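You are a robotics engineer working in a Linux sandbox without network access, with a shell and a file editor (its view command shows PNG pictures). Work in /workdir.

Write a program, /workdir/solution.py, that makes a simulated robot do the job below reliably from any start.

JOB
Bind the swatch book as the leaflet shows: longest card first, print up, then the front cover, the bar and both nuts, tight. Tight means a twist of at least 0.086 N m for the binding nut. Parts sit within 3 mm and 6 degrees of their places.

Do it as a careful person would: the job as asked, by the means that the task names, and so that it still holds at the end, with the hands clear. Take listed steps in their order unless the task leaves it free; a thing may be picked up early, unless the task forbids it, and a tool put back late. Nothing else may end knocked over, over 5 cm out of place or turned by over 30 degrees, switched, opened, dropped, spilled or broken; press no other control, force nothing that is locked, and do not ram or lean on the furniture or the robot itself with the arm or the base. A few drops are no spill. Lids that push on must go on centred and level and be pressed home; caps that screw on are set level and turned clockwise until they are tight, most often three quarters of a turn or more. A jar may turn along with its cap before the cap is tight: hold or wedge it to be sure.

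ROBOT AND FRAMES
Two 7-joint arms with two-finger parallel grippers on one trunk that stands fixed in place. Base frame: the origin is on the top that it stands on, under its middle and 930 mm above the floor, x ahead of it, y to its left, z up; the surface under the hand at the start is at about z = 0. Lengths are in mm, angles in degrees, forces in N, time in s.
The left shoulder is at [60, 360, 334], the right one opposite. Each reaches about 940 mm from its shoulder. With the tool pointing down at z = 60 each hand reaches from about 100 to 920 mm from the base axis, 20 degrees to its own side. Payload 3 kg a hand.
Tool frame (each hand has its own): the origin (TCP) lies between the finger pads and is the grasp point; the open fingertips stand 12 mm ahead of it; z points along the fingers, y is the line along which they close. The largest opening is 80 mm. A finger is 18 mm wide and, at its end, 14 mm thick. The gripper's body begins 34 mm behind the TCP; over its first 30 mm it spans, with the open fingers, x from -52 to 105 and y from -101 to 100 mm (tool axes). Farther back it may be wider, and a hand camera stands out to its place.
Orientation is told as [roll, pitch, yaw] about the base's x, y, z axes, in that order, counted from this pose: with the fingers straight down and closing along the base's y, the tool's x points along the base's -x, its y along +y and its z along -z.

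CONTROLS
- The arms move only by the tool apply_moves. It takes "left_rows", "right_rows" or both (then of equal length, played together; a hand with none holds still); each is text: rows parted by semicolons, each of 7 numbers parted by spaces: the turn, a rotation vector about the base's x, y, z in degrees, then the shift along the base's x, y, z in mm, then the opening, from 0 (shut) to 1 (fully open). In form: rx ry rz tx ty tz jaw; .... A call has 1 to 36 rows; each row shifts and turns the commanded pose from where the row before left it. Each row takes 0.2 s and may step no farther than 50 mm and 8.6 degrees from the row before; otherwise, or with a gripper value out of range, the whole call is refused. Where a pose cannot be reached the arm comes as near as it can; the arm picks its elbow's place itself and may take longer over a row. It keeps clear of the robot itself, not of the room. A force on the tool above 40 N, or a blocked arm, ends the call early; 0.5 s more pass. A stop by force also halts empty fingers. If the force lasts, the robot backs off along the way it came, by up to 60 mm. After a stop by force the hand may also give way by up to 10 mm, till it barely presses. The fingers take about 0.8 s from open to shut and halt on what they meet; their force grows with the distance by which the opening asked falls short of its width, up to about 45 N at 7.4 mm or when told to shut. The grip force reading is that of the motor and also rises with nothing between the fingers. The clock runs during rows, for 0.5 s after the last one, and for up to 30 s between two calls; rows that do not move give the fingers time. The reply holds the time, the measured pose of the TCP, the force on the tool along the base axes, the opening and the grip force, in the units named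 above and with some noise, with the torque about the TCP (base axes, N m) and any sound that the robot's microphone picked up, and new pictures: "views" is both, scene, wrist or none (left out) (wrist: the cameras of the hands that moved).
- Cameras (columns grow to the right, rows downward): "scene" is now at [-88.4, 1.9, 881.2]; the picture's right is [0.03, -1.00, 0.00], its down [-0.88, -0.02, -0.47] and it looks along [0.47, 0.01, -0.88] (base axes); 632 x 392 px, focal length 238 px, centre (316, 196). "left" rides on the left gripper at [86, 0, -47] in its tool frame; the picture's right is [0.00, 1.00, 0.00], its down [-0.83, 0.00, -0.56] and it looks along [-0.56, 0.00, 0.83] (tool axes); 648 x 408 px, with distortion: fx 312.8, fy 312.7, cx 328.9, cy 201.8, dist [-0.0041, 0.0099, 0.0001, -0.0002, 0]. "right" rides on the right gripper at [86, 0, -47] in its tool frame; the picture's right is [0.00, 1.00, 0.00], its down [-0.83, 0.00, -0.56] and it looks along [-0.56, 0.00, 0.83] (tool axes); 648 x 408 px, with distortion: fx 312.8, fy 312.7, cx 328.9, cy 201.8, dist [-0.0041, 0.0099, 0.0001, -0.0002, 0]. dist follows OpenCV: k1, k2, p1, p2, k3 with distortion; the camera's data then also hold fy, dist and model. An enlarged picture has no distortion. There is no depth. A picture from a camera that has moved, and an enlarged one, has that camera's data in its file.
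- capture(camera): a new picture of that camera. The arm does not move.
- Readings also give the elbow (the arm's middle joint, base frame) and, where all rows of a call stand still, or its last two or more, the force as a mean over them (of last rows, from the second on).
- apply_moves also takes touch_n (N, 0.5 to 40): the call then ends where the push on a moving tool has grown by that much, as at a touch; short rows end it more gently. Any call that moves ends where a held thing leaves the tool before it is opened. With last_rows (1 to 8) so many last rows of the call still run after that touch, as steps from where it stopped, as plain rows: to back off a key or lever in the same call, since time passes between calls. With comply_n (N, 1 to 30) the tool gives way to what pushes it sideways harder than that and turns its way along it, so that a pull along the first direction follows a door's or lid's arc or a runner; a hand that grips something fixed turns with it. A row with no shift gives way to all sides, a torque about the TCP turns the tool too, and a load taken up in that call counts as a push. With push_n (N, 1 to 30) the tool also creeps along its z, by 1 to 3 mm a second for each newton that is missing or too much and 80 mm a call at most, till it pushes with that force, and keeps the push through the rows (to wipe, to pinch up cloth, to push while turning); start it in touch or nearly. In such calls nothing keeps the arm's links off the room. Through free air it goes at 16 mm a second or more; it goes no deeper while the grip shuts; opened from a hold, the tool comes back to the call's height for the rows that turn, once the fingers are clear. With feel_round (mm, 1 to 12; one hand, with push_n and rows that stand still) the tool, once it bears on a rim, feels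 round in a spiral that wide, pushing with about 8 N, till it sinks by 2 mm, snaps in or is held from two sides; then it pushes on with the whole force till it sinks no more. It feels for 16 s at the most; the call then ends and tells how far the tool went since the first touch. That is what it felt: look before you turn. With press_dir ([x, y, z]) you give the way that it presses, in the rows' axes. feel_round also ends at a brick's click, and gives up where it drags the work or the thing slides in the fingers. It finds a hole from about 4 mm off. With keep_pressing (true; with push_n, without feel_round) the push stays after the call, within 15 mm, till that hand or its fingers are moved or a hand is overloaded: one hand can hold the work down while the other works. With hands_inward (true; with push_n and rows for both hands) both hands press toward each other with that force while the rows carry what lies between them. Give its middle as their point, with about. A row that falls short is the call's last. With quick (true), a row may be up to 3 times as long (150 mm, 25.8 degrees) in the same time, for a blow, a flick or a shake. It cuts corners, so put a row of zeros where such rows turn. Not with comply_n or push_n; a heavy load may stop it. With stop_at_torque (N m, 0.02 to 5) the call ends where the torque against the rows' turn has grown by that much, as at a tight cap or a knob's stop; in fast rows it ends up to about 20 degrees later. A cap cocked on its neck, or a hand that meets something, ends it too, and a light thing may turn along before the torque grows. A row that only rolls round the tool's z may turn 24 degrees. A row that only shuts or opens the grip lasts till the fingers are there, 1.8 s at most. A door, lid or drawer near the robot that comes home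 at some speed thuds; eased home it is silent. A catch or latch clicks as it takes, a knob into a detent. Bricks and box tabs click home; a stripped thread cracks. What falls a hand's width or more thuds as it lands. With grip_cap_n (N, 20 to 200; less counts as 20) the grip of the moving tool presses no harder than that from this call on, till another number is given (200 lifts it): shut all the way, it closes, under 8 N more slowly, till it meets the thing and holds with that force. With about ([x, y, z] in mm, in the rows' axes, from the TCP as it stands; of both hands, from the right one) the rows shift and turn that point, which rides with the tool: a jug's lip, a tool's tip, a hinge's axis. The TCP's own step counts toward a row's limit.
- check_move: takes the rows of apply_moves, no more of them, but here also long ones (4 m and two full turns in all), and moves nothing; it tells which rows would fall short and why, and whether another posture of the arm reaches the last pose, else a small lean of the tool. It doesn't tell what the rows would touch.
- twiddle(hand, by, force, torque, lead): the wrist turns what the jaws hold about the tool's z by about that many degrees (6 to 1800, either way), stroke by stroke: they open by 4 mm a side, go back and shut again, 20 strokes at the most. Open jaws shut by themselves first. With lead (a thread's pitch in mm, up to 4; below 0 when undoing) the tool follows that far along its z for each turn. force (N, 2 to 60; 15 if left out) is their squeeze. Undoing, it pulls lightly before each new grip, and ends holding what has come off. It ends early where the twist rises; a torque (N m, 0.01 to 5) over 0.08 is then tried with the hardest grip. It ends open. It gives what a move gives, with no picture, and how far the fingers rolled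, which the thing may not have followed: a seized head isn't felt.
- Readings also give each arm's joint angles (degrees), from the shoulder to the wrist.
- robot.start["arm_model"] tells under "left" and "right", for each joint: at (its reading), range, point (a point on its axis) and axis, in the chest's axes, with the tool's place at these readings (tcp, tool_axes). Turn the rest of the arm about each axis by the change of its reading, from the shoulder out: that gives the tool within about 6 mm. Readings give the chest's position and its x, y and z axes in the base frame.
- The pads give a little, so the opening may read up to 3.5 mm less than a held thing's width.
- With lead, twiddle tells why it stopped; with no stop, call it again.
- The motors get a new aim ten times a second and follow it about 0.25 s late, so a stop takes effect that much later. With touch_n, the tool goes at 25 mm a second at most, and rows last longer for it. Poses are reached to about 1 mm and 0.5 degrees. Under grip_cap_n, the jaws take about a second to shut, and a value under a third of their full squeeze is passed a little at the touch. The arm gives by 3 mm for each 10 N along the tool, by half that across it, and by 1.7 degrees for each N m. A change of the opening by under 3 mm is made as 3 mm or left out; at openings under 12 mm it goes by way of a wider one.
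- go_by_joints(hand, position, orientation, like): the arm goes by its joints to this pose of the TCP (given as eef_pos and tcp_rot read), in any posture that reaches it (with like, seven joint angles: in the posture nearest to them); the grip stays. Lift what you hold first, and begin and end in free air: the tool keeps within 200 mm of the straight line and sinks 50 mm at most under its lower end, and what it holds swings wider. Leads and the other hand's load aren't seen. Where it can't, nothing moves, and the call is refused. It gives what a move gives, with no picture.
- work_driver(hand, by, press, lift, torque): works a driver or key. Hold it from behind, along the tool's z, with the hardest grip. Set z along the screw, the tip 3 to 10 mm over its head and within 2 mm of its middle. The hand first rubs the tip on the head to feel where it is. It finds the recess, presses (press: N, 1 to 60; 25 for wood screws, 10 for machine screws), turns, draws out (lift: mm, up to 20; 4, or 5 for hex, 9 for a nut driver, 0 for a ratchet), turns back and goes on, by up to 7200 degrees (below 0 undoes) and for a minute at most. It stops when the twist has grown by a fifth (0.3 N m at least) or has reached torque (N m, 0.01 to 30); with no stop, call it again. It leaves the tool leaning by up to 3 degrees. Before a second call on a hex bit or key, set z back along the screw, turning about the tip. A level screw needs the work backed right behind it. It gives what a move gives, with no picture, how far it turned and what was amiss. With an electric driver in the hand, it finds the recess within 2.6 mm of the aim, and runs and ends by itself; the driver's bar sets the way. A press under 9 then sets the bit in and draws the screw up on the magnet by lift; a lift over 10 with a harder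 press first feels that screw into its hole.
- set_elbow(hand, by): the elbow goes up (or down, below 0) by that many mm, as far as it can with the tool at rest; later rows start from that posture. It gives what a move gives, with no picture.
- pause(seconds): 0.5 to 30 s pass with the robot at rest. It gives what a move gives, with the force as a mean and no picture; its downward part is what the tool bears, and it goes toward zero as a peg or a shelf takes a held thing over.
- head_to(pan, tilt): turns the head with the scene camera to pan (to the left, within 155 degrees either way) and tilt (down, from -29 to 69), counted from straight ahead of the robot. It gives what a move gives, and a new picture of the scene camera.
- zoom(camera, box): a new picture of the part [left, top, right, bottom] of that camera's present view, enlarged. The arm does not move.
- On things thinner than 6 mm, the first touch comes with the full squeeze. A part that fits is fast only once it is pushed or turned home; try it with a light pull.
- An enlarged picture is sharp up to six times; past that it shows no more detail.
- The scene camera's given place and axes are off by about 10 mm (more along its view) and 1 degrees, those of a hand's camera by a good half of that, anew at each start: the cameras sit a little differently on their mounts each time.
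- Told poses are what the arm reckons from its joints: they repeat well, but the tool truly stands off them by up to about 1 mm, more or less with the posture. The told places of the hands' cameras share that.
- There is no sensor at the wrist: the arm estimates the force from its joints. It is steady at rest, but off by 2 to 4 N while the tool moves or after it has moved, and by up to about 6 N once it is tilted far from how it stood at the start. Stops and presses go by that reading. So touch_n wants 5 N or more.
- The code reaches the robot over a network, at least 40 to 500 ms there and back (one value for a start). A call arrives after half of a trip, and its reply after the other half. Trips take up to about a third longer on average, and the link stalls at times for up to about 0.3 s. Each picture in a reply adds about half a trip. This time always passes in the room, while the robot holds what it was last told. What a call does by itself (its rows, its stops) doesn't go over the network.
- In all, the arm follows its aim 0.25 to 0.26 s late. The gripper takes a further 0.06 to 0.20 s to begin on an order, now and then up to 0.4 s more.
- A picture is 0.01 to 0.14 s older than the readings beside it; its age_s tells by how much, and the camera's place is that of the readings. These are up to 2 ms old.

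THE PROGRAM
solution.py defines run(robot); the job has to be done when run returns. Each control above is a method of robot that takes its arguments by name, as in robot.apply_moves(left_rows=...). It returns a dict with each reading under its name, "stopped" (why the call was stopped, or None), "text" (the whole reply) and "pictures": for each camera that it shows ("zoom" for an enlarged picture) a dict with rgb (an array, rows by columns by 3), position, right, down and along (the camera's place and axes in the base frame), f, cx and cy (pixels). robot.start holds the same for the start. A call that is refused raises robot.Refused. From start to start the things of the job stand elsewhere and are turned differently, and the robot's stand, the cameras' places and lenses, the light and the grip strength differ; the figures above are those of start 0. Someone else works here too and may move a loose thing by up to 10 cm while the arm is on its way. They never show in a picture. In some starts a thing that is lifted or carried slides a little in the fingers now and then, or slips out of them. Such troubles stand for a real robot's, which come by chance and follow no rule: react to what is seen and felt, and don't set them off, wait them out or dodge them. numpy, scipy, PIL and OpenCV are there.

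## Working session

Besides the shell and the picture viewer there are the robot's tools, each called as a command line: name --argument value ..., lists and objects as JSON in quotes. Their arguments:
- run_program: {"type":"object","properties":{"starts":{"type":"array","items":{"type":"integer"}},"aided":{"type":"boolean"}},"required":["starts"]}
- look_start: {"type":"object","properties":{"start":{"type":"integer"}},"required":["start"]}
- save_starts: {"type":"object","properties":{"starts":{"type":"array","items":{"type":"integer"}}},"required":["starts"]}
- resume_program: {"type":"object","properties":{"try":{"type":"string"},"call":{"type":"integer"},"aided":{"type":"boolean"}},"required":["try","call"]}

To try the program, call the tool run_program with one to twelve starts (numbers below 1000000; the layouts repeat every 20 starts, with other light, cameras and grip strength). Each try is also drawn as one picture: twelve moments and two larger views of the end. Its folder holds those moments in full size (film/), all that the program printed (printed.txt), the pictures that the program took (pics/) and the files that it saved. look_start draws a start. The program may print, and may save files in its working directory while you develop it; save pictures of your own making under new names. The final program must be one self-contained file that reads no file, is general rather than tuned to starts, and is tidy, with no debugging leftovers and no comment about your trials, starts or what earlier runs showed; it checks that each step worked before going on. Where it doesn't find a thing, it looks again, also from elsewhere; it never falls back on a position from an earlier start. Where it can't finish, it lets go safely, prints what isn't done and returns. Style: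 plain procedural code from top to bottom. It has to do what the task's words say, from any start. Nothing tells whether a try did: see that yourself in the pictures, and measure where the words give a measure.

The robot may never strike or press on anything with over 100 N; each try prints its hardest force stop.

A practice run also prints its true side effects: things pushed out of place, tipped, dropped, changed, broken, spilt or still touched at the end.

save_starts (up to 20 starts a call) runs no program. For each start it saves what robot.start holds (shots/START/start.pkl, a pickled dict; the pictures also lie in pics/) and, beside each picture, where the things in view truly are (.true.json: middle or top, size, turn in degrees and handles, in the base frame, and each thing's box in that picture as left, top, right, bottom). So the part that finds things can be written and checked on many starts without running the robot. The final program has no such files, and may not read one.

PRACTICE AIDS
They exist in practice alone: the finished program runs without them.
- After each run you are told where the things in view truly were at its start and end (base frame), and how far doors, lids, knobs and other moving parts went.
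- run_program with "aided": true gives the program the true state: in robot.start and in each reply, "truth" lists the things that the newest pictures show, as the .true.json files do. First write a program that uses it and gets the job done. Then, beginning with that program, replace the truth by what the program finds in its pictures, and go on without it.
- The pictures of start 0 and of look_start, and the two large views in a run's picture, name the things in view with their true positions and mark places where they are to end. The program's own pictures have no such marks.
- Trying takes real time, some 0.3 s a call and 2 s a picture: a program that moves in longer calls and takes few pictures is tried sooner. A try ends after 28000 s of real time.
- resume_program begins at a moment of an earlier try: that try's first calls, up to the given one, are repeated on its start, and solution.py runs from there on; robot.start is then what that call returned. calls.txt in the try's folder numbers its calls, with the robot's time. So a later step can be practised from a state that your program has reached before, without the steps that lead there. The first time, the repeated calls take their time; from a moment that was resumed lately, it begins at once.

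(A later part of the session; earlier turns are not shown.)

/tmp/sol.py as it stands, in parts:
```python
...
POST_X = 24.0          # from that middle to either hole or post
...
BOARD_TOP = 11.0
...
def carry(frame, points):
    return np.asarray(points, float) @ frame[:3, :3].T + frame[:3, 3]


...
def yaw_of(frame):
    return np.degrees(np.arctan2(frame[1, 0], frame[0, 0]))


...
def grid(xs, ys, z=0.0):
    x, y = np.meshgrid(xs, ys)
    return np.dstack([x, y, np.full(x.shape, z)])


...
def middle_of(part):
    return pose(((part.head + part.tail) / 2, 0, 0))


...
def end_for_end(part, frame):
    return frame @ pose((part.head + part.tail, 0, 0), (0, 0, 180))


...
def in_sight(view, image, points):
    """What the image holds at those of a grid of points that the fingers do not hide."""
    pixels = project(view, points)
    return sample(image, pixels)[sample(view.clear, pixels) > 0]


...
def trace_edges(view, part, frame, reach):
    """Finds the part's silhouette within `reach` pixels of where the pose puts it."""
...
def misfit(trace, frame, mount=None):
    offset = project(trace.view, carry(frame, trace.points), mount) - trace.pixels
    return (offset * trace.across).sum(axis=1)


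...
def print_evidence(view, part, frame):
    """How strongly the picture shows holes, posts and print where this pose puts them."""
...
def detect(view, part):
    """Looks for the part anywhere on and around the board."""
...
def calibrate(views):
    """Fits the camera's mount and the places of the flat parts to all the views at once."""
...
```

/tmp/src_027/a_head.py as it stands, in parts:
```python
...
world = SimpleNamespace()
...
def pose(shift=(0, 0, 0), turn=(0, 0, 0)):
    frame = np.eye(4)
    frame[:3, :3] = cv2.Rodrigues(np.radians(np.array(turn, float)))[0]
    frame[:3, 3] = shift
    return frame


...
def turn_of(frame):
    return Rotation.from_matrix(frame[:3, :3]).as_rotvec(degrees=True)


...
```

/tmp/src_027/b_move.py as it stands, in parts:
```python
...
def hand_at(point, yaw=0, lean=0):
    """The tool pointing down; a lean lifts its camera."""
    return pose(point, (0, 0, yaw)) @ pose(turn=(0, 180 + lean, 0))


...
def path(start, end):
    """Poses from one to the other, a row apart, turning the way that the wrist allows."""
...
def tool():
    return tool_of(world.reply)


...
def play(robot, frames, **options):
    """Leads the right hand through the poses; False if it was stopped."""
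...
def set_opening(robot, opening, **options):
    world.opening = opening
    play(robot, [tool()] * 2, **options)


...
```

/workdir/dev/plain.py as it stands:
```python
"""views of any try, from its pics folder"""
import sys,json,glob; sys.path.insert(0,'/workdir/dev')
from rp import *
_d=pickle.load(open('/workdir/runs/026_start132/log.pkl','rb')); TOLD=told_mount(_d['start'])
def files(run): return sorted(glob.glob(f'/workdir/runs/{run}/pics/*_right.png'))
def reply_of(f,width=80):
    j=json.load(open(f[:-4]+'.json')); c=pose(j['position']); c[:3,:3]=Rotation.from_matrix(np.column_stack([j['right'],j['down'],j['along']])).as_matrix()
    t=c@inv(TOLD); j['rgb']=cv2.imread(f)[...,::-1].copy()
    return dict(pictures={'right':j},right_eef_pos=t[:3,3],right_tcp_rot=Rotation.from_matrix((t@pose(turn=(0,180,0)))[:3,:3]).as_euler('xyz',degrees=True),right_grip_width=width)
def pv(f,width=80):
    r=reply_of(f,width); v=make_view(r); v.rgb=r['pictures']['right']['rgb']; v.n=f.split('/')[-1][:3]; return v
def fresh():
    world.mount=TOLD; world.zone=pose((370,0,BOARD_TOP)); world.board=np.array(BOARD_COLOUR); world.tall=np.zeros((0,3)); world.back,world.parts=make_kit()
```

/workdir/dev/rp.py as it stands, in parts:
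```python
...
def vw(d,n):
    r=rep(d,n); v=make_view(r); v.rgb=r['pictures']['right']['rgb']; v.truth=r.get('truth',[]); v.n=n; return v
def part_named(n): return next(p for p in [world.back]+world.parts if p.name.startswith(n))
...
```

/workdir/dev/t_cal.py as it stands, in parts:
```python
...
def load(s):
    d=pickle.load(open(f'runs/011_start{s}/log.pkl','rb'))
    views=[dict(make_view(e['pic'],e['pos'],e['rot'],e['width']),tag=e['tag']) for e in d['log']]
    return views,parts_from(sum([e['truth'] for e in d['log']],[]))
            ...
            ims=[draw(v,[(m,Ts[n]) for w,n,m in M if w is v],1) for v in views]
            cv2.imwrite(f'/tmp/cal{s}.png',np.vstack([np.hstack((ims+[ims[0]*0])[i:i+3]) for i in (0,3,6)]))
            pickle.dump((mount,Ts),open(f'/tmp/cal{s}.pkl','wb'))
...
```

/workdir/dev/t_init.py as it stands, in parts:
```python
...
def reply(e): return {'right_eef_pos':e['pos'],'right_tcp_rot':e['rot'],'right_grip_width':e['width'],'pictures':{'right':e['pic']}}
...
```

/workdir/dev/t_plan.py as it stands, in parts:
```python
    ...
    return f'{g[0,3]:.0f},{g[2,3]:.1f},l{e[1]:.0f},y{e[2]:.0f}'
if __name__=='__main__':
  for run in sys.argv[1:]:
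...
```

resume_program --try "027_start152" --call 73

```text
start 152: the program ran to its end; ended at 180 s after 36 calls; force stops 0; side effects: swatch gloss is still touched; picture: runs/029_start152/film.png
truly, at the start (base frame, mm): back cover middle [325.0, -95.0, 34.0], turned -90.0 degrees; red sample card middle [435.0, -207.0, 21.0], turned -90.0 degrees; blue sample card middle [310.0, 95.0, 21.0], turned -90.0 degrees; green sample card middle [305.0, -285.0, 21.0], turned -90.0 degrees; white sample card middle [450.0, 17.0, 21.0], turned -90.0 degrees; purple sample card middle [295.0, 17.0, 21.0], turned -90.0 degrees; orange sample card middle [460.0, -285.0, 21.0], turned -90.0 degrees; yellow sample card middle [465.0, 95.0, 21.0], turned -90.0 degrees; front cover middle [280.0, -207.0, 21.0], turned -90.0 degrees; binding bar middle [450.0, -95.0, 15.0], turned 0.0 degrees; binding nut middle [505.0, -67.0, 17.0], turned -90.0 degrees; binding nut middle [505.0, -123.0, 17.0], turned -90.0 degrees; swatch book leaflet middle [680.0, -124.0, 133.0], turned -93.0 degrees; sponge middle [510.0, -410.0, 16.0]; outsize tag pack middle [390.0, -400.0, 18.0], turned 174.0 degrees; printed sheet middle [555.0, 409.0, 113.0], its own corners [[751.0, 216.0, 113.0], [658.0, 664.0, 113.0], [359.0, 602.0, 113.0], [452.0, 154.0, 113.0]], 100% lying open
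truly, at the end (base frame, mm): back cover middle [326.0, -95.0, 34.0], turned -90.0 degrees; red sample card middle [411.0, -209.0, 97.0], turned -89.0 degrees; blue sample card middle [310.0, 95.0, 21.0], turned -90.0 degrees; green sample card middle [305.0, -285.0, 21.0], turned -90.0 degrees; white sample card middle [450.0, 17.0, 21.0], turned -90.0 degrees; purple sample card middle [295.0, 17.0, 21.0], turned -90.0 degrees; orange sample card middle [460.0, -285.0, 21.0], turned -90.0 degrees; yellow sample card middle [465.0, 95.0, 21.0], turned -90.0 degrees; front cover middle [280.0, -207.0, 21.0], turned -90.0 degrees; binding bar middle [450.0, -95.0, 15.0], turned 0.0 degrees; binding nut middle [505.0, -67.0, 17.0], turned -90.0 degrees; binding nut middle [505.0, -123.0, 17.0], turned -90.0 degrees; beige work board middle [375.0, -95.0, 10.0], turned -90.0 degrees; outsize tag pack middle [390.0, -400.0, 18.0], turned 174.0 degrees; sponge middle [510.0, -410.0, 16.0]; swatch book leaflet middle [680.0, -124.0, 133.0], turned -93.0 degrees
 no way there; nothing moved
up 170.1 [462.9, -206.5, 94.5] [0.7, -2.7, 1.8] [7.9, 29.0, 17.3, 117.6, 163.8, -32.7, -145.4] 47.4 None ['right hand out of reach, appro']
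up 170.8 [461.8, -207.9, 102.4] [1.1, -3.3, 1.7] [6.9, 27.5, 18.1, 118.6, 164.3, -32.6, -145.9] 47.4 None ['right hand out of reach, appro']
  refused same it found no way there; nothing moved
  refused over it found no way there; nothing moved
  refused far it found no way there; nothing moved
up 171.8 [460.8, -207.9, 110.7] [1.1, -3.8, 1.7] [6.7, 26.1, 18.5, 119.2, 164.3, -32.8, -145.7] 47.4 None ['right hand out of reach, appro']
up 172.6 [459.4, -208.7, 117.8] [1.5, -4.4, 1.7] [5.7, 24.7, 19.3, 120.2, 164.8, -32.6, -146.3] 47.4 None ['right hand out of reach, appro']
  refused same it found no way there; nothing moved
  refused over it found no way there; nothing moved
  refused far it found no way there; nothing moved
up 173.6 [458.3, -209.5, 125.7] [1.5, -4.9, 1.7] [5.1, 23.3, 19.9, 120.8, 164.8, -32.9, -146.1] 47.4 None ['right hand out of reach, appro']
up 174.3 [456.8, -209.7, 134.0] [1.9, -5.7, 1.7] [3.3, 21.8, 21.7, 121.9, 164.8, -32.7, -146.1] 47.4 None ['right hand out of reach, appro']
  refused same it found no way there; nothing moved
  refused over it found no way there; nothing moved
  refused far it found no way there; nothing moved
up 175.3 [456.0, -210.3, 141.1] [1.9, -6.2, 1.7] [2.9, 20.5, 22.2, 122.4, 164.8, -32.9, -146.0] 47.4 None ['right hand out of reach, appro']
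up 176.1 [454.5, -210.0, 148.4] [2.3, -6.8, 1.7] [0.9, 19.3, 24.3, 123.1, 164.8, -32.9, -146.0] 47.4 None ['right hand out of reach, appro']
  refused same it found no way there; nothing moved
  refused over it found no way there; nothing moved
  refused far it found no way there; nothing moved
up 177.0 [453.3, -210.8, 155.9] [2.7, -7.8, 1.6] [-0.9, 17.6, 26.1, 124.2, 164.8, -32.4, -145.9] 47.4 None ['right hand out of reach, appro']
up 177.8 [453.3, -210.8, 160.0] [2.7, -7.8, 1.7] [-1.7, 17.3, 27.0, 124.1, 164.8, -32.9, -145.9] 47.4 None ['right hand out of reach, appro']
  refused same it found no way there; nothing moved
  refused over it found no way there; nothing moved
  refused far it found no way there; nothing moved
up 178.8 [452.1, -211.8, 163.0] [2.6, -8.3, 1.6] [-2.0, 16.5, 27.4, 124.7, 164.7, -32.7, -145.7] 47.4 None ['right hand out of reach, appro']
back 180.1 [462.5, -208.1, 106.1] [1.3, -3.7, 0.8] [5.9, 27.0, 19.3, 118.9, 163.5, -32.6, -144.2] 47.4 None ['right hand out of reach, appro']
```

```bash
cd /workdir; python3 - <<'E'
import pickle,glob,numpy as np
np.set_printoptions(precision=0,suppress=True,linewidth=200)
for f in ['023_start126','022_start111','025_start132']:
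    d=pickle.load(open(f'/workdir/runs/{f}/log.pkl','rb')); print(f); last=None
    for n,l in enumerate(d['log'],1):
        r=l[2]; q=np.array(r['right_joint angles'])
        if (q[5]<14 or abs(q[4])>55) and (last is None or abs(q-last).max()>6): print('  ',n,r['right_eef_pos'],r['right_tcp_rot'],q); last=q
E
cat src/a_head.py src/b_move.py > solution.py; cat >> solution.py <<'E'


def run(robot):
    np.set_printoptions(precision=1, suppress=True)
    world.reply = robot.start; world.opening = 0; world.tall = np.zeros((0, 3))
    def show(tag):
        r = world.reply
        print(tag, r['time_s'], r['right_eef_pos'], r['right_tcp_rot'], r['right_joint angles'], r['right_grip_width'], r['stopped'], [k[:30] for k in r if 'reach' in k])
    like = [4.9, -10.7, 5.1, 133.3, 1.1, 57.3, 9.3]
    def attempt():
        x, y, z = world.reply['right_eef_pos']
        for tag, k in (('over', dict(position=[x, y, 360], orientation=[0, 0, 0], like=like)), ('nolike', dict(position=[x, y, 360], orientation=[0, 0, 0])),
                       ('same', dict(position=[x, y, z], orientation=list(world.reply['right_tcp_rot']), like=like))):
            try:
                world.reply = robot.go_by_joints(hand='right', **k); show('joints ' + tag); return True
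            except robot.Refused as e: print('  refused', tag, e)
    show('start')
    for k in range(6):
        t = tool(); n = pose(t[:3, 3] + (0, 0, 38), (0, -7, 0)) @ pose(turn=turn_of(t))
        play(robot, path(t, n)); show('up')
        if k % 2 and attempt(): break
    play(robot, path(tool(), hand_at((470, -206, 150), 0))); show('back')
E
```

```text
023_start126
   58 [346.7, -185.3, 90.3] [0.0, 0.0, 0.1] [ 29.  -1.   2. 167.   0.  14.  31.]
   60 [347.3, -184.7, 26.3] [0.0, 0.0, -0.4] [ 31.  15.   0. 164.  -3.   0.  34.]
   63 [347.0, -185.1, 74.9] [0.0, 0.0, -0.4] [ 29.   3.   2. 167.  -1.  10.  32.]
   108 [486.3, -185.4, 25.8] [0.1, -0.4, 0.0] [ 23.  24.  -0. 143.   0.  12.  22.]
   123 [422.2, 195.0, 25.9] [0.0, 20.0, -179.9] [ 44.  46.  15. 102. -56.  33. -79.]
   127 [407.3, 117.9, 75.8] [-0.1, 20.0, -179.9] [ 38.  30.  16. 121. -57.  28. -78.]
   129 [408.3, 116.2, 27.4] [-0.1, 20.0, -179.9] [ 41.  37.  12. 118. -63.  25. -72.]
   150 [297.6, -107.7, 90.4] [0.4, -0.1, -0.4] [ 44.   0.   2. 166.   1.  14.  46.]
   152 [296.3, -106.4, 26.0] [-0.2, 0.0, 0.2] [ 47.  16.  -0. 162.  -3.   2.  49.]
   155 [296.0, -106.7, 74.8] [-0.2, 0.0, 0.1] [ 45.   4.   2. 165.  -1.  11.  48.]
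022_start111
   30 [487.4, -206.9, 26.0] [0.0, -0.1, -0.1] [ 35.  24. -12. 143.  21.  14.   4.]
   38 [381.6, -95.4, 51.9] [-0.1, 0.1, 0.0] [ 54.  16. -11. 152.  14.  13.  30.]
   105 [327.1, 17.3, 26.5] [0.2, -0.2, -0.1] [ 62.  24.  -5. 142.   9.  13.  48.]
   112 [382.7, -96.0, 58.6] [0.3, 0.0, -0.9] [ 52.  15. -11. 152.  13.  14.  31.]
   121 [486.9, -284.9, 25.4] [-0.3, -0.2, 0.2] [ 28.  23. -13. 147.  25.  12.  -8.]
   129 [382.7, -95.9, 43.4] [-0.1, -0.5, -0.3] [ 56.  18. -13. 151.  18.  12.  27.]
   136 [422.5, 94.0, 25.8] [-0.1, 20.2, 179.8] [ 62.  36. -11. 122. -44.  14. -85.]
   140 [407.6, 17.0, 75.8] [-0.1, 20.3, 179.7] [ 62.  22. -17. 138. -50.  11. -84.]
   142 [408.1, 17.1, 26.8] [-0.2, 19.8, 179.7] [ 65.  31. -20. 134. -55.   5. -77.]
   233 [348.0, -96.3, 66.7] [0.4, 0.2, -30.5] [ 70.  12. -23. 156.  21.  13.  58.]
   247 [348.0, -95.8, 64.7] [0.1, -0.3, -0.3] [ 66.  12. -20. 157.  18.  13.  30.]
   256 [348.4, -95.6, 60.2] [-0.2, 0.4, 49.8] [ 70.  13. -22. 156.  21.  13. -22.]
   267 [349.0, -95.8, 61.4] [0.1, -0.3, -0.1] [ 75.  14. -27. 156.  27.  13.  23.]
   268 [349.2, -95.7, 61.3] [0.0, -0.4, -22.0] [ 80.  14. -30. 155.  30.  14.  43.]
025_start132
   30 [487.6, -206.7, 25.5] [0.1, -0.1, 0.3] [ 30.  24.  -8. 143.  15.  13.   8.]
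   48 [361.6, -94.7, 56.7] [0.0, 0.1, 0.3] [ 50.  14.  -7. 154.   8.  12.  35.]
   111 [478.8, -206.1, 26.3] [0.2, -0.2, 0.2] [ 37.  24. -12. 144.  23.  13.   3.]
   117 [382.1, -94.9, 57.9] [0.4, -0.1, 0.6] [ 56.  15. -13. 152.  16.  14.  27.]
   155 [326.9, 17.9, 25.7] [0.1, 0.1, 5.2] [ 65.  25.  -8. 142.  15.  14.  39.]
   165 [294.4, -3.9, 95.8] [15.4, -1.0, 4.8] [ 69.   9.  -6. 153.  61.   9.  -1.]
   167 [296.1, -3.9, 34.9] [15.1, -1.0, 4.6] [ 66.  22.  -2. 144.  88.   7. -26.]
   170 [296.1, -3.6, 95.4] [-14.9, 1.5, -174.9] [  18.   11.   40.  157.   26.    2. -155.]
   172 [295.8, -4.7, 35.0] [-14.9, 1.0, -174.9] [  25.   24.   30.  154.   21.   -8. -154.]
   175 [280.0, -4.9, 94.3] [15.0, -1.1, 4.8] [ 69.   9.  -4. 154.  62.   8.   0.]
   177 [279.9, -5.3, 35.2] [15.2, -1.7, 4.9] [ 67.  22.   0. 144.  94.   5. -32.]
   180 [280.8, -4.4, 94.9] [-14.8, 1.2, -174.9] [  13.   11.   45.  159.   21.    1. -149.]
   182 [281.1, -6.1, 34.9] [-14.4, 1.2, -174.9] [  28.   24.   29.  156.   17.   -9. -149.]
   185 [265.1, -5.7, 94.2] [15.0, -1.4, 4.8] [ 71.   8.  -3. 155.  64.   6.   0.]
   187 [264.7, -7.2, 34.9] [15.0, -1.5, 4.5] [ 68.  21.   2. 145.  98.   4. -32.]
   190 [267.7, -5.7, 94.1] [-15.0, 1.7, -175.1] [  10.   11.   48.  161.   11.   -1. -140.]
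   192 [265.9, -6.9, 34.9] [-15.1, 1.1, -175.1] [  28.   24.   28.  158.    9.  -11. -140.]
   195 [252.2, -6.8, 93.4] [15.0, -1.3, 4.5] [ 70.   8.   1. 156.  66.   5.   0.]
   197 [250.7, -7.5, 34.9] [15.1, -1.3, 4.7] [ 66.  21.   5. 145. 102.   3. -36.]
   200 [251.4, -4.3, 94.0] [-14.7, 1.3, -174.7] [   9.   11.   50.  162.    7.   -2. -135.]
   202 [294.5, -5.4, 93.6] [15.2, -1.4, 4.9] [ 66.   9.  -2. 153.  61.   8.  -1.]
   203 [295.8, -3.1, 34.9] [15.0, -1.4, 5.1] [ 62.  22.   4. 144.  87.   5. -26.]
   206 [252.6, -5.1, 94.3] [-15.0, 1.3, -174.6] [   7.   11.   51.  162.    7.   -2. -135.]
   208 [250.6, -7.9, 35.0] [-15.1, 1.4, -175.1] [  31.   23.   27.  160.    7.  -13. -137.]
   211 [296.3, -3.5, 95.0] [-15.2, 1.4, -175.0] [   5.   14.   47.  158.   -2.    1. -134.]
   213 [295.7, -3.3, 35.2] [-15.2, 1.5, -175.1] [  27.   24.   24.  155.   -4.   -9. -134.]
   216 [281.9, -6.1, 94.2] [15.3, -1.6, 4.7] [ 57.   9.   8. 154.  60.   6.   1.]
   218 [281.0, -5.1, 35.1] [15.1, -1.2, 4.5] [ 51.  22.  16. 145.  90.   0. -29.]
```

resume_program --try "027_start152" --call 73

```text
start 152: the program ran to its end; ended at 174 s after 16 calls; force stops 0; side effects: swatch gloss is still touched; picture: runs/030_start152/film.png
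truly, at the start (base frame, mm): back cover middle [325.0, -95.0, 34.0], turned -90.0 degrees; red sample card middle [435.0, -207.0, 21.0], turned -90.0 degrees; blue sample card middle [310.0, 95.0, 21.0], turned -90.0 degrees; green sample card middle [305.0, -285.0, 21.0], turned -90.0 degrees; white sample card middle [450.0, 17.0, 21.0], turned -90.0 degrees; purple sample card middle [295.0, 17.0, 21.0], turned -90.0 degrees; orange sample card middle [460.0, -285.0, 21.0], turned -90.0 degrees; yellow sample card middle [465.0, 95.0, 21.0], turned -90.0 degrees; front cover middle [280.0, -207.0, 21.0], turned -90.0 degrees; binding bar middle [450.0, -95.0, 15.0], turned 0.0 degrees; binding nut middle [505.0, -67.0, 17.0], turned -90.0 degrees; binding nut middle [505.0, -123.0, 17.0], turned -90.0 degrees; swatch book leaflet middle [680.0, -124.0, 133.0], turned -93.0 degrees; sponge middle [510.0, -410.0, 16.0]; outsize tag pack middle [390.0, -400.0, 18.0], turned 174.0 degrees; printed sheet middle [555.0, 409.0, 113.0], its own corners [[751.0, 216.0, 113.0], [658.0, 664.0, 113.0], [359.0, 602.0, 113.0], [452.0, 154.0, 113.0]], 100% lying open
truly, at the end (base frame, mm): back cover middle [326.0, -95.0, 34.0], turned -90.0 degrees; red sample card middle [420.0, -207.0, 177.0], turned -89.0 degrees; blue sample card middle [310.0, 95.0, 21.0], turned -90.0 degrees; green sample card middle [305.0, -285.0, 21.0], turned -90.0 degrees; white sample card middle [450.0, 17.0, 21.0], turned -90.0 degrees; purple sample card middle [295.0, 17.0, 21.0], turned -90.0 degrees; orange sample card middle [460.0, -285.0, 21.0], turned -90.0 degrees; yellow sample card middle [465.0, 95.0, 21.0], turned -90.0 degrees; front cover middle [280.0, -207.0, 21.0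], turned -90.0 degrees; binding bar middle [450.0, -95.0, 15.0], turned 0.0 degrees; binding nut middle [505.0, -67.0, 17.0], turned -90.0 degrees; beige work board middle [375.0, -95.0, 10.0], turned -90.0 degrees; swatch book leaflet middle [680.0, -124.0, 133.0], turned -93.0 degrees; outsize tag pack middle [390.0, -400.0, 18.0], turned 174.0 degrees; sponge middle [510.0, -410.0, 16.0]; printed sheet middle [555.0, 439.0, 118.0], its own corners [[750.0, 245.0, 118.0], [659.0, 693.0, 118.0], [360.0, 632.0, 118.0], [451.0, 184.0, 118.0]], 100% lying open
start 166.6 [468.1, -205.4, 62.3] [-0.1, -0.6, 1.8] [9.9, 34.9, 15.2, 113.7, 163.4, -32.8, -145.4] 47.5 None ['right hand out of reach, appro']
up 167.4 [467.5, -205.4, 100.0] [-0.2, -7.7, 1.8] [9.2, 26.2, 18.6, 121.0, 156.1, -29.1, -135.8] 47.5 None []
up 168.2 [467.3, -205.7, 138.1] [-0.4, -14.3, 1.8] [12.9, 17.7, 16.7, 126.5, 152.7, -26.3, -130.0] 47.4 None []
  refused over it found no way there; nothing moved
  refused nolike it found no way there; nothing moved
  refused same it found no way there; nothing moved
up 169.3 [467.3, -205.2, 176.3] [-0.6, -21.4, 1.7] [19.3, 9.6, 13.2, 131.9, 145.7, -24.0, -119.9] 47.4 None []
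up 170.4 [467.6, -204.8, 213.9] [-0.8, -28.6, 1.9] [25.8, 2.3, 10.9, 138.0, 132.4, -23.1, -103.5] 47.4 None []
  refused over it found no way there; nothing moved
  refused nolike it found no way there; nothing moved
  refused same it found no way there; nothing moved
up 171.5 [468.0, -204.8, 252.3] [-1.2, -35.7, 2.0] [27.8, -4.2, 12.9, 143.9, 117.5, -24.4, -86.0] 47.4 None []
up 172.4 [467.6, -204.7, 290.5] [-1.6, -42.6, 2.3] [27.1, -9.9, 16.5, 148.4, 106.5, -26.6, -73.6] 47.4 None []
  refused over it found no way there; nothing moved
  refused nolike it found no way there; nothing moved
  refused same it found no way there; nothing moved
back 174.2 [469.1, -206.7, 195.1] [-0.3, -14.6, 0.7] [18.1, 11.5, 8.5, 123.9, 164.7, -32.5, -142.3] 47.4 None ['right hand out of reach, appro']
```

```bash
cd /workdir; cat runs/030_start152/printed.txt | cut -c1-200
```

```text
start 166.6 [468.1, -205.4, 62.3] [-0.1, -0.6, 1.8] [9.9, 34.9, 15.2, 113.7, 163.4, -32.8, -145.4] 47.5 None ['right hand out of reach, appro']
up 167.4 [467.5, -205.4, 100.0] [-0.2, -7.7, 1.8] [9.2, 26.2, 18.6, 121.0, 156.1, -29.1, -135.8] 47.5 None []
up 168.2 [467.3, -205.7, 138.1] [-0.4, -14.3, 1.8] [12.9, 17.7, 16.7, 126.5, 152.7, -26.3, -130.0] 47.4 None []
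  refused over it found no way there; nothing moved
  refused nolike it found no way there; nothing moved
  refused same it found no way there; nothing moved
up 169.3 [467.3, -205.2, 176.3] [-0.6, -21.4, 1.7] [19.3, 9.6, 13.2, 131.9, 145.7, -24.0, -119.9] 47.4 None []
up 170.4 [467.6, -204.8, 213.9] [-0.8, -28.6, 1.9] [25.8, 2.3, 10.9, 138.0, 132.4, -23.1, -103.5] 47.4 None []
  refused over it found no way there; nothing moved
  refused nolike it found no way there; nothing moved
  refused same it found no way there; nothing moved
up 171.5 [468.0, -204.8, 252.3] [-1.2, -35.7, 2.0] [27.8, -4.2, 12.9, 143.9, 117.5, -24.4, -86.0] 47.4 None []
up 172.4 [467.6, -204.7, 290.5] [-1.6, -42.6, 2.3] [27.1, -9.9, 16.5, 148.4, 106.5, -26.6, -73.6] 47.4 None []
  refused over it found no way there; nothing moved
  refused nolike it found no way there; nothing moved
  refused same it found no way there; nothing moved
back 174.2 [469.1, -206.7, 195.1] [-0.3, -14.6, 0.7] [18.1, 11.5, 8.5, 123.9, 164.7, -32.5, -142.3] 47.4 None ['right hand out of reach, appro']
```

```bash
cd /workdir; cat src/a_head.py src/b_move.py > solution.py; cat >> solution.py <<'E'


def run(robot):
    np.set_printoptions(precision=1, suppress=True)
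    world.reply = robot.start; world.opening = 0; world.tall = np.zeros((0, 3))
    def show(tag):
        r = world.reply
        print(tag, r['time_s'], r['right_eef_pos'], r['right_tcp_rot'], r['right_joint angles'], r['right_grip_width'], r['stopped'], [k[:30] for k in r if 'reach' in k])
    like = [4.9, -10.7, 5.1, 133.3, 1.1, 57.3, 9.3]
    def attempt():
        x, y, z = world.reply['right_eef_pos']
        for tag, k in (('over', dict(position=[x, y, 360], orientation=[0, 0, 0], like=like)), ('nolike', dict(position=[x, y, 360], orientation=[0, 0, 0])),
                       ('same', dict(position=[x, y, z], orientation=list(world.reply['right_tcp_rot']), like=like))):
            try:
                world.reply = robot.go_by_joints(hand='right', **k); show('joints ' + tag); return True
            except robot.Refused as e: print('  refused', tag, e)
    show('start')
    try: print(robot.go_by_joints(hand='left', position=[450, 500, 360], orientation=[0, 0, 0])['left_eef_pos'])
    except robot.Refused as e: print('left', e)
    play(robot, path(tool(), hand_at((482, -207, 27), 0))); set_opening(robot, 60); show('open')
    for k in range(7):
        t = tool(); n = pose(t[:3, 3] + (0, 0, 38), (0, -7, 0)) @ pose(turn=turn_of(t))
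        play(robot, path(t, n)); show('up')
        if k % 2 and attempt(): break
    play(robot, path(tool(), hand_at((470, -206, 150), 0))); show('back')
E
```

```text
(no output)
```

resume_program --try "027_start152" --call 73

```text
start 152: the program ran to its end; ended at 179 s after 7 calls; force stops 0; side effects: none; picture: runs/031_start152/film.png
truly, at the start (base frame, mm): back cover middle [325.0, -95.0, 34.0], turned -90.0 degrees; red sample card middle [435.0, -207.0, 21.0], turned -90.0 degrees; blue sample card middle [310.0, 95.0, 21.0], turned -90.0 degrees; green sample card middle [305.0, -285.0, 21.0], turned -90.0 degrees; white sample card middle [450.0, 17.0, 21.0], turned -90.0 degrees; purple sample card middle [295.0, 17.0, 21.0], turned -90.0 degrees; orange sample card middle [460.0, -285.0, 21.0], turned -90.0 degrees; yellow sample card middle [465.0, 95.0, 21.0], turned -90.0 degrees; front cover middle [280.0, -207.0, 21.0], turned -90.0 degrees; binding bar middle [450.0, -95.0, 15.0], turned 0.0 degrees; binding nut middle [505.0, -67.0, 17.0], turned -90.0 degrees; binding nut middle [505.0, -123.0, 17.0], turned -90.0 degrees; swatch book leaflet middle [680.0, -124.0, 133.0], turned -93.0 degrees; sponge middle [510.0, -410.0, 16.0]; outsize tag pack middle [390.0, -400.0, 18.0], turned 174.0 degrees; printed sheet middle [555.0, 409.0, 113.0], its own corners [[751.0, 216.0, 113.0], [658.0, 664.0, 113.0], [359.0, 602.0, 113.0], [452.0, 154.0, 113.0]], 100% lying open
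truly, at the end (base frame, mm): back cover middle [326.0, -95.0, 34.0], turned -90.0 degrees; red sample card middle [430.0, -207.0, 21.0], turned -90.0 degrees; blue sample card middle [310.0, 95.0, 21.0], turned -90.0 degrees; green sample card middle [305.0, -285.0, 21.0], turned -90.0 degrees; white sample card middle [450.0, 17.0, 21.0], turned -90.0 degrees; purple sample card middle [295.0, 17.0, 21.0], turned -90.0 degrees; orange sample card middle [460.0, -285.0, 21.0], turned -90.0 degrees; yellow sample card middle [465.0, 95.0, 21.0], turned -90.0 degrees; front cover middle [280.0, -207.0, 21.0], turned -90.0 degrees; binding bar middle [450.0, -95.0, 15.0], turned 0.0 degrees; binding nut middle [505.0, -67.0, 17.0], turned -90.0 degrees; binding nut middle [505.0, -123.0, 17.0], turned -90.0 degrees; beige work board middle [375.0, -95.0, 10.0], turned -90.0 degrees; swatch book leaflet middle [680.0, -124.0, 133.0], turned -93.0 degrees; sponge middle [510.0, -410.0, 16.0]; outsize tag pack middle [390.0, -400.0, 18.0], turned 174.0 degrees
start 166.6 [468.1, -205.4, 62.3] [-0.1, -0.6, 1.8] [9.9, 34.9, 15.2, 113.7, 163.4, -32.8, -145.4] 47.5 None ['right hand out of reach, appro']
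[449.5, 500.7, 359.7]
open 171.0 [481.8, -206.9, 27.2] [0.1, -0.1, -0.2] [6.7, 41.6, 18.9, 109.8, 156.2, -32.2, -138.3] 60.5 None []
up 171.7 [480.9, -206.9, 64.7] [0.3, -6.9, -0.3] [6.3, 32.8, 21.7, 118.2, 148.6, -28.0, -128.0] 60.5 None []
up 172.7 [481.7, -206.7, 104.1] [0.2, -13.7, 0.1] [11.0, 23.8, 18.8, 124.5, 145.4, -24.2, -121.9] 60.5 None []
joints over 176.9 [481.8, -206.6, 360.1] [-0.2, 0.0, 0.1] [8.6, -18.6, 10.5, 134.0, 3.5, 64.4, 17.0] 60.5 None []
back 178.9 [469.6, -206.2, 150.2] [0.1, -0.1, -0.2] [8.2, 0.7, 12.3, 149.5, -0.1, 29.7, 20.8] 60.5 None []
```

```bash
cd /workdir; export OMP_NUM_THREADS=1; nproc; for r in runs/*; do echo -n "$(basename $r):$(ls $r/pics 2>/dev/null | grep -c right.png) "; done; echo; cat > dev/t_way.py <<'E'
"""offline: replay the survey, and print the evidence for each plate either way round"""
import sys; sys.path.insert(0,'/workdir/dev')
from plain import *
def replay(run):
    fresh(); fs=files(run); v=pv(fs[1])
    for p in [world.back]+world.parts: p.pose=detect(v,p)
    cards=[p for p in world.parts if p.kind=='card' and p.pose is not None]
    world.zone=pose((*np.mean([(c.pose@middle_of(c))[:2,3] for c in cards],axis=0),BOARD_TOP))
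    vs=[pv(f) for f in fs[8:14]]
    assert abs(vs[-1].tool[2,3]-110)<3 and abs(vs[0].tool[2,3]-360)<3
    ok=calibrate(vs); return vs,ok
if __name__=='__main__':
  os.makedirs('/tmp/cal',exist_ok=True)
  for run in sys.argv[1:]:
    try: vs,ok=replay(run)
    except Exception as e: print(run,'skip',repr(e)); continue
    pickle.dump(dict(world.__dict__),open(f'/tmp/cal/{run}.pkl','wb')); print(run,ok,flush=True)
E
ls runs | grep -E '^0(1[6-9]|2[0-7])_' | xargs -P 4 -n 8 python3 dev/t_way.py | sort | tr '\n' ';'
```

```text
1
003_start0:0 004_start0:0 005_start0:0 006_start0:0 007_start0:0 008_start0:0 009_start0:0 010_start0:0 011_start0:0 011_start15:0 011_start18:0 011_start5:0 011_start7:0 011_start9:0 012_start21:0 012_start22:0 012_start23:0 012_start24:0 012_start27:0 012_start29:0 012_start31:0 012_start32:0 012_start34:0 012_start35:0 012_start36:0 012_start38:0 013_start40:0 014_start40:0 015_start41:0 015_start42:0 015_start43:0 015_start44:0 016_start45:0 016_start46:0 016_start47:0 016_start48:0 016_start49:0 016_start50:0 016_start51:0 016_start52:0 017_start52:0 018_start18:0 018_start45:0 018_start48:0 018_start52:0 019_start56:0 019_start61:0 019_start71:0 019_start72:0 019_start75:0 019_start78:0 020_start62:0 020_start63:0 020_start64:0 020_start76:0 020_start91:0 020_start92:0 021_start65:0 021_start66:0 021_start67:0 021_start95:0 022_start103:146 022_start108:103 022_start109:134 022_start111:105 022_start113:98 022_start118:96 023_start103:96 023_start120:98 023_start121:105 023_start122:100 023_start124:96 023_start125:100 023_start126:96 023_start127:97 023_start129:99 023_start130:96 024_start121:80 024_start130:78 025_start129:118 025_start132:90 025_start136:52 026_start132:39 026_start133:133 026_start136:144 027_start151:102 027_start152:138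 027_start153:94 027_start154:102 027_start155:143 027_start156:99 027_start157:94 027_start158:103 027_start159:95 027_start160:94 028_start152:0 029_start152:0 030_start152:0 031_start152:0 
016_start45 skip IndexError('list index out of range');016_start46 skip IndexError('list index out of range');016_start47 skip IndexError('list index out of range');016_start48 skip IndexError('list index out of range');016_start49 skip IndexError('list index out of range');016_start50 skip IndexError('list index out of range');016_start51 skip IndexError('list index out of range');016_start52 skip IndexError('list index out of range');017_start52 skip IndexError('list index out of range');018_start18 skip IndexError('list index out of range');018_start45 skip IndexError('list index out of range');018_start48 skip IndexError('list index out of range');018_start52 skip IndexError('list index out of range');019_start56 skip IndexError('list index out of range');019_start61 skip IndexError('list index out of range');019_start71 skip IndexError('list index out of range');020_start92 skip IndexError('list index out of range');021_start65 skip IndexError('list index out of range');021_start66 skip IndexError('list index out of range');021_start67 skip IndexError('list index out of range');021_start95 skip IndexError('list index out of range');022_start103 True;022_start108 True;022_start109 True;022_start111 True;022_start113 True;022_start118 True;023_start103 True;023_start120 True;023_start121 True;023_start122 True;023_start124 True;023_start125 True;023_start126 True;023_start127 True;023_start129 True;023_start130 True;024_start121 True;024_start130 True;025_start129 True;025_start132 True;025_start136 True;026_start132 True;026_start133 True;026_start136 True;027_start151 True;027_start152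 True;027_start153 True;027_start154 True;027_start155 True;027_start156 True;027_start157 True;027_start158 True;027_start159 True;027_start160 True;Traceback (most recent call last):
  File "/workdir/dev/t_way.py", line 3, in <module>
    from plain import *
  File "/workdir/dev/plain.py", line 3, in <module>
    from rp import *
  File "/workdir/dev/rp.py", line 6, in <module>
    np.set_printoptions(precision=2,suppress=True,linewidth=200)
    ^^
NameError: name 'np' is not defined
```

```bash
cd /workdir; export OMP_NUM_THREADS=1; ls runs/*/log.pkl | tr '\n' ' ' | sed 's/runs\///g; s/\/log.pkl//g'; df -h /workdir /tmp | cat; cat >> dev/plain.py <<'E'
def views_of(run,ks):
    """the k-th pictures (1 = first lookout) of a try, from its folder or else from its log"""
    fs=files(run)
    if fs: return [pv(fs[k]) for k in ks]
    d=pickle.load(open(f'/workdir/runs/{run}/log.pkl','rb'))
    ns=[0]+[n for n,l in enumerate(d['log'],1) if 'right' in (l[2].get('pictures') or {})]
    return [vw(d,ns[k]) for k in ks]
E
sed -i 's/fresh(); fs=files(run); v=pv(fs\[1\])/fresh(); v,=views_of(run,[1])/; s/vs=\[pv(f) for f in fs\[8:14\]\]/vs=views_of(run,range(8,14))/' dev/t_way.py
python3 dev/t_way.py $(ls runs/*/log.pkl | cut -d/ -f2 | grep -E '^0(1[2-9]|2[01])_') | tr '\n' ';'
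```

```text
011_start0 011_start15 011_start18 011_start5 011_start7 011_start9 012_start21 012_start22 012_start23 012_start24 012_start27 012_start29 012_start31 012_start32 012_start34 012_start35 012_start36 012_start38 013_start40 014_start40 015_start41 015_start42 015_start43 015_start44 016_start46 016_start47 016_start49 016_start50 016_start51 016_start52 018_start18 018_start45 018_start48 018_start52 019_start61 019_start71 019_start72 019_start75 019_start78 020_start62 020_start64 020_start76 020_start92 021_start65 021_start66 021_start95 022_start103 022_start108 022_start109 022_start111 022_start113 022_start118 023_start103 023_start120 023_start121 023_start122 023_start124 023_start125 023_start126 023_start127 023_start129 023_start130 024_start121 024_start130 025_start129 025_start132 025_start136 026_start132 026_start133 026_start136 Filesystem      Size  Used Avail Use% Mounted on
/dev/vda        252G  4.7G   77G   6% /
/dev/vda        252G  4.7G   77G   6% /
012_start21 skip KeyError(2);012_start22 skip KeyError(2);012_start23 skip KeyError(2);012_start24 skip KeyError(2);012_start27 skip KeyError(2);012_start29 skip KeyError(2);012_start31 skip KeyError(2);012_start32 skip KeyError(2);012_start34 skip KeyError(2);012_start35 skip KeyError(2);012_start36 skip KeyError(2);012_start38 skip KeyError(2);013_start40 skip KeyError('right_eef_pos');014_start40 skip AssertionError();015_start41 skip AssertionError();015_start42 skip AssertionError();015_start43 skip AssertionError();015_start44 skip AssertionError();016_start46 skip AssertionError();016_start47 skip AssertionError();016_start49 skip AssertionError();016_start50 skip AssertionError();016_start51 skip AssertionError();016_start52 skip AssertionError();018_start18 True;018_start45 True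;018_start48 True;018_start52 True;019_start61 True;019_start71 True;019_start72 True;019_start75 True;019_start78 True;020_start62 True;020_start64 True;020_start76 True;020_start92 True;021_start65 True;021_start66 True;021_start95 True;
```

```bash
cd /workdir; export OMP_NUM_THREADS=1; cat > dev/t_way2.py <<'E'
import sys; sys.path.insert(0,'/workdir/dev')
from plain import *
def posts(v,frame,zs=(3,6,9,12)):
    pts=np.vstack([grid((-POST_X,POST_X),[0],z) for z in zs])
    t=in_sight(v,v.tones,carry(frame,pts)); return t
rows=[]
for f in sorted(glob.glob('/tmp/cal/*.pkl')):
    run=f.split('/')[-1][:-4]; world.__dict__.update(pickle.load(open(f,'rb'))); vs=views_of(run,range(8,14))
    b=world.back; fr=b.pose if abs(yaw_of(b.pose))<90 else end_for_end(b,b.pose)
    out=[]
    for w in (fr,end_for_end(b,fr)):
        t=np.vstack([posts(v,w) for v in vs[3:]]); out.append((len(t),np.median(t[:,2]).round(2),np.mean(t[:,2]<-0.25).round(2)))
    m=[]
    for p in world.parts:
        if p.kind=='card':
            w=p.pose if abs(yaw_of(p.pose))<90 else end_for_end(p,p.pose)
            e=[sum(print_evidence(v,p,x) for v in vs[:3]) for x in (w,end_for_end(p,w))]
            m.append(e[0]/e[1])
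    print(run,[tuple(map(float,o)) for o in out],np.round(m,1))
E
python3 dev/t_way2.py 2>&1 | cut -c1-150
```

```text
018_start18 [(24.0, -0.550000011920929, 1.0), (20.0, 0.2199999988079071, 0.0)] [13.3 32.1  7.2 15.8 16.9 10.8  9.2  5.6]
018_start45 [(24.0, -0.6800000071525574, 1.0), (20.0, 0.20999999344348907, 0.1)] [ 8.9 30.6  4.9 15.7 16.3  5.5  7.7  9.2]
018_start48 [(24.0, -0.6100000143051147, 1.0), (20.0, 0.18000000715255737, 0.0)] [11.8 49.4  9.8 17.3 15.8  9.   7.5  8.1]
018_start52 [(24.0, -0.6399999856948853, 1.0), (20.0, 0.17000000178813934, 0.0)] [ 8.6 29.3  7.1 21.7 12.9  6.7  7.   8.1]
019_start61 [(24.0, -0.699999988079071, 1.0), (20.0, 0.20000000298023224, 0.0)] [12.1 33.4  9.8 19.5 18.7  9.   9.8  8.8]
019_start71 [(24.0, -0.6700000166893005, 1.0), (20.0, 0.20000000298023224, 0.0)] [10.2 25.6  7.  24.3 16.8  5.9  8.8  8.8]
019_start72 [(24.0, -0.550000011920929, 1.0), (20.0, 0.20000000298023224, 0.0)] [13.  55.7  9.6 52.2 17.1  9.5 13.3  8. ]
019_start75 [(24.0, -0.7300000190734863, 1.0), (20.0, 0.18000000715255737, 0.0)] [11.2 43.8  8.9 37.8 16.8  7.9 10.1  8.8]
019_start78 [(24.0, -0.6600000262260437, 1.0), (20.0, 0.1899999976158142, 0.0)] [17.6 33.4  8.9 15.8 14.2 16.5  8.2  6.8]
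020_start62 [(24.0, -0.7699999809265137, 1.0), (20.0, 0.2199999988079071, 0.05)] [13.4 35.6 12.1 29.4 18.2 10.9 11.5  7.7]
020_start64 [(24.0, -0.7200000286102295, 1.0), (20.0, 0.1899999976158142, 0.0)] [13.3 33.1  6.8 25.6 26.2 10.5 13.3  8.3]
020_start76 [(24.0, -0.7099999785423279, 1.0), (20.0, 0.17000000178813934, 0.05)] [12.  41.4 11.5 30.5 17.5  9.1 11.5  9.3]
020_start92 [(24.0, -0.7200000286102295, 1.0), (20.0, 0.23999999463558197, 0.05)] [13.  47.7 11.9 47.3 18.   9.3 12.5 10.2]
021_start65 [(24.0, -0.6499999761581421, 1.0), (20.0, 0.23000000417232513, 0.0)] [15.3 51.4  9.3 25.9 18.9  9.5 10.1  9.7]
021_start66 [(24.0, -0.7599999904632568, 1.0), (20.0, 0.20000000298023224, 0.0)] [15.2 63.1 11.9 55.2 24.  13.1 13.5  9.2]
021_start95 [(24.0, -0.6100000143051147, 1.0), (16.0, 0.1599999964237213, 0.06)] [10.9 30.9  8.2 21.8 13.1  8.8  7.5  8. ]
022_start103 [(24.0, -0.5600000023841858, 1.0), (20.0, 0.17000000178813934, 0.0)] [12.7 52.9 12.  16.6 16.1  9.2  7.   7.4]
022_start108 [(24.0, -0.5699999928474426, 1.0), (20.0, 0.15000000596046448, 0.1)] [12.4 71.  12.8 33.4 23.7  9.4 11.4  8.9]
022_start109 [(24.0, -0.75, 1.0), (16.0, 0.12999999523162842, 0.25)] [ 8.7 22.8  7.8 12.6 15.7  9.3  5.7  5. ]
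022_start111 [(24.0, -0.6299999952316284, 1.0), (20.0, 0.18000000715255737, 0.0)] [ 9.3 23.4  9.1 32.4 14.9 10.7 10.4  9.4]
022_start113 [(24.0, -0.5199999809265137, 1.0), (20.0, 0.1599999964237213, 0.0)] [12.6 42.6  9.3 22.5 20.3 10.6 10.1  7.8]
022_start118 [(24.0, -0.6100000143051147, 1.0), (20.0, 0.1899999976158142, 0.05)] [11.  31.4  5.6 20.5 21.2  9.9 10.7  6.7]
023_start103 [(24.0, -0.5400000214576721, 1.0), (20.0, 0.17000000178813934, 0.05)] [13.3 48.9 11.9 17.  13.7  9.6  7.3  7.7]
023_start120 [(24.0, -0.7099999785423279, 1.0), (20.0, 0.20000000298023224, 0.0)] [17.8 65.3 11.3 37.8 25.8 14.4 17.   8.4]
023_start121 [(24.0, -0.7300000190734863, 1.0), (20.0, 0.20999999344348907, 0.05)] [14.  70.  13.6 38.9 18.7 11.1 12.  11. ]
023_start122 [(24.0, -0.49000000953674316, 1.0), (20.0, 0.15000000596046448, 0.0)] [15.7 61.4 11.  21.2 19.1 11.2 10.8  7.6]
023_start124 [(24.0, -0.7300000190734863, 1.0), (20.0, 0.18000000715255737, 0.0)] [14.7 34.7  8.  17.3 17.  15.7  8.2  7.1]
023_start125 [(24.0, -0.4300000071525574, 1.0), (20.0, 0.1899999976158142, 0.0)] [ 9.3 56.  10.4 20.6 13.6  6.7  8.   9.3]
023_start126 [(24.0, -0.6499999761581421, 1.0), (20.0, 0.1899999976158142, 0.05)] [13.6 52.   8.2 40.4 25.3 10.1  9.7  8.9]
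023_start127 [(24.0, -0.7300000190734863, 1.0), (20.0, 0.2199999988079071, 0.05)] [11.8 64.8 13.9 31.7 25.3  8.3 13.5  9. ]
023_start129 [(24.0, -0.5699999928474426, 1.0), (16.0, 0.1599999964237213, 0.0)] [16.2 11.6 10.1 26.9 12.6 22.2  7.5  6.8]
023_start130 [(24.0, -0.6200000047683716, 1.0), (20.0, 0.15000000596046448, 0.0)] [18.2 54.4 11.8 34.1 14.3 13.4  9.8  9.6]
024_start121 [(24.0, -0.7400000095367432, 1.0), (20.0, 0.20999999344348907, 0.05)] [13.4 65.4 13.5 39.5 19.7 11.  10.6 11.6]
024_start130 [(24.0, -0.5799999833106995, 1.0), (20.0, 0.15000000596046448, 0.0)] [19.5 52.4 12.2 32.  15.8 13.4  9.8  8.9]
025_start129 [(24.0, -0.5199999809265137, 1.0), (20.0, 0.1599999964237213, 0.0)] [18.  11.9 11.7 29.  12.7 20.1  7.4  6.8]
025_start132 [(24.0, -0.6200000047683716, 1.0), (20.0, 0.1899999976158142, 0.0)] [ 9.1 58.   7.4 40.1 16.5  7.2 11.3  9. ]
025_start136 [(24.0, -0.7200000286102295, 1.0), (20.0, 0.18000000715255737, 0.05)] [14.1 63.5 11.4 48.7 31.8  9.1 14.6  9.7]
026_start132 [(24.0, -0.6499999761581421, 1.0), (20.0, 0.1899999976158142, 0.0)] [ 9.9 65.1  7.9 39.  19.9  6.7 10.   8.6]
026_start133 [(24.0, -0.6499999761581421, 1.0), (20.0, 0.15000000596046448, 0.0)] [13.  29.6  8.  18.9 17.5 10.3  6.8  6.5]
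026_start136 [(24.0, -0.699999988079071, 1.0), (20.0, 0.18000000715255737, 0.0)] [14.2 66.6 11.7 49.9 24.6  9.7 13.4 10.7]
027_start151 [(24.0, -0.6100000143051147, 1.0), (20.0, 0.15000000596046448, 0.0)] [ 9.5 70.3  6.1 59.  21.2  8.2 13.1  7.4]
027_start152 [(24.0, -0.5600000023841858, 1.0), (20.0, 0.12999999523162842, 0.05)] [ 8.3 26.4  3.8 20.6 13.3  4.7  7.2  7.7]
027_start153 [(24.0, -0.5099999904632568, 1.0), (20.0, 0.18000000715255737, 0.0)] [14.8 50.4 10.9 17.9 16.6 11.9  8.6  7.2]
027_start154 [(24.0, -0.699999988079071, 1.0), (20.0, 0.20999999344348907, 0.0)] [12.  54.8 10.2 25.3 20.8 11.3  9.6  8.3]
027_start155 [(24.0, -0.5699999928474426, 1.0), (20.0, 0.17000000178813934, 0.0)] [12.5 29.5 10.8 34.8 16.6  9.7  9.   8.7]
027_start156 [(24.0, -0.6499999761581421, 1.0), (16.0, 0.18000000715255737, 0.12)] [12.1 36.9 13.9 22.6 14.2  8.6  9.8  9.1]
027_start157 [(24.0, -0.6700000166893005, 1.0), (20.0, 0.1599999964237213, 0.1)] [15.9 42.8 12.7 29.9 17.7 11.5 10.6  8.9]
027_start158 [(24.0, -0.7799999713897705, 1.0), (20.0, 0.1899999976158142, 0.05)] [18.3 24.9 11.6 15.4 17.1 20.6 10.1  7.7]
027_start159 [(24.0, -0.7200000286102295, 1.0), (20.0, 0.17000000178813934, 0.1)] [12.5 35.9 12.4 29.1 17.4 10.2  8.6  8.6]
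027_start160 [(24.0, -0.7400000095367432, 1.0), (16.0, 0.18000000715255737, 0.12)] [14.2 27.1 10.9 13.8 16.7 12.9  8.7  7.7]
```

```bash
cd /workdir; export OMP_NUM_THREADS=1; cat > dev/t_way3.py <<'E'
import sys,warnings; sys.path.insert(0,'/workdir/dev')
from plain import *
rows=[]
for run in sorted(os.listdir('/workdir/runs')):
    if run[:3] not in ('022','023','025','026') : continue
    d=load(run); n=None
    for l in open(f'/workdir/runs/{run}/trace.txt'):
        m=re.match(r'#(\d+) ',l)
        if m and 'wrist' in l: n=int(m[1])
        m=re.match(r'\s+track (\w+ (?:card|cover)) \[(.*?)\] \[(.*?)\]',l)
        if m and m[1]!='back cover':
            p=part_named(m[1]); fr=pose(np.array(m[2].split(),float)); fr[:3,:3]=Rotation.from_euler('xyz',np.array(m[3].split(),float),degrees=True).as_matrix(); fr=fr@inv(middle_of(p))
            v=vw(d,n); h=v.tool[2,3]-fr[2,3]
            e=[print_evidence(v,p,x) for x in (fr,end_for_end(p,fr))]
            t=trace_edges(v,p,fr,3); hits=t.groups[abs(misfit(t,fr))<0.9]
            on=norm((fr-world.back.pose)[:2,3])<4
            rows.append((run,n,p.name,h>40,on,e[0],e[1],(hits==2).sum(),(t.sought==2).sum()))
pickle.dump(rows,open('/tmp/way3.pkl','wb'))
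for hover in (True,False):
  for on in (False,True):
    r=[x for x in rows if x[3]==hover and x[4]==on]
    if not r: continue
    ratio=np.array([x[5]/max(x[6],1e-3) for x in r]); share=np.array([x[7]/max(11,x[8]) for x in r])
    print('hover',hover,'on posts',on,len(r),'ratio',np.percentile(ratio,[0,1,5,50]),'own',np.percentile([x[5] for x in r],[0,1,5,50]),'holes',np.percentile(share,[0,1,5,50]))
    print('    ',[(x[0],x[1],x[2],round(float(x[5]),2),round(float(x[6]),2)) for x in sorted(r,key=lambda x:x[5]/max(x[6],1e-3))[:4]])
    print('    ',[(x[0],x[1],x[2],int(x[7]),int(x[8])) for x in sorted(r,key=lambda x:x[7]/max(11,x[8]))[:4]])
E
python3 dev/t_way3.py 2>&1 | cut -c1-260
```

```text
hover True on posts False 251 ratio [1.3  1.61 1.85 4.44] own [1.01 1.07 1.18 2.1 ] holes [0.36 0.61 0.86 1.  ]
     [('022_start118', 151, 'front cover', 1.96, 1.51), ('022_start108', 171, 'front cover', 2.04, 1.33), ('023_start129', 157, 'front cover', 1.99, 1.25), ('025_start129', 239, 'front cover', 2.05, 1.25)]
     [('023_start103', 149, 'front cover', 8, 22), ('022_start113', 147, 'front cover', 9, 22), ('023_start122', 161, 'front cover', 13, 22), ('025_start136', 69, 'blue card', 14, 22)]
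hover True on posts True 160 ratio [1.07 1.2  1.27 2.42] own [0.5  0.51 0.57 1.58] holes [0.36 0.61 0.77 1.  ]
     [('023_start125', 114, 'purple card', 1.45, 1.36), ('023_start122', 106, 'purple card', 1.43, 1.26), ('023_start127', 108, 'purple card', 1.65, 1.33), ('023_start120', 103, 'purple card', 1.54, 1.24)]
     [('026_start136', 319, 'front cover', 8, 22), ('026_start136', 324, 'front cover', 11, 22), ('026_start133', 306, 'front cover', 15, 22), ('023_start122', 76, 'green card', 16, 22)]
hover False on posts False 250 ratio [1.01 1.2  1.44 2.45] own [0.49 0.74 1.05 1.95] holes [0.29 0.55 0.73 1.  ]
     [('025_start132', 100, 'green card', 1.36, 1.35), ('025_start132', 88, 'green card', 1.44, 1.22), ('026_start136', 124, 'green card', 1.36, 1.14), ('023_start121', 31, 'red card', 1.08, 0.9)]
     [('025_start129', 71, 'blue card', 6, 21), ('026_start133', 282, 'front cover', 7, 22), ('022_start103', 170, 'front cover', 12, 22), ('023_start129', 159, 'front cover', 12, 22)]
hover False on posts True 2 ratio [4.45 4.45 4.45 4.49] own [3.64 3.64 3.64 3.71] holes [0.55 0.55 0.55 0.61]
     [('026_start136', 326, 'front cover', 3.64, 0.82), ('026_start136', 322, 'front cover', 3.78, 0.83)]
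     [('026_start136', 326, 'front cover', 12, 22), ('026_start136', 322, 'front cover', 15, 22)]
```

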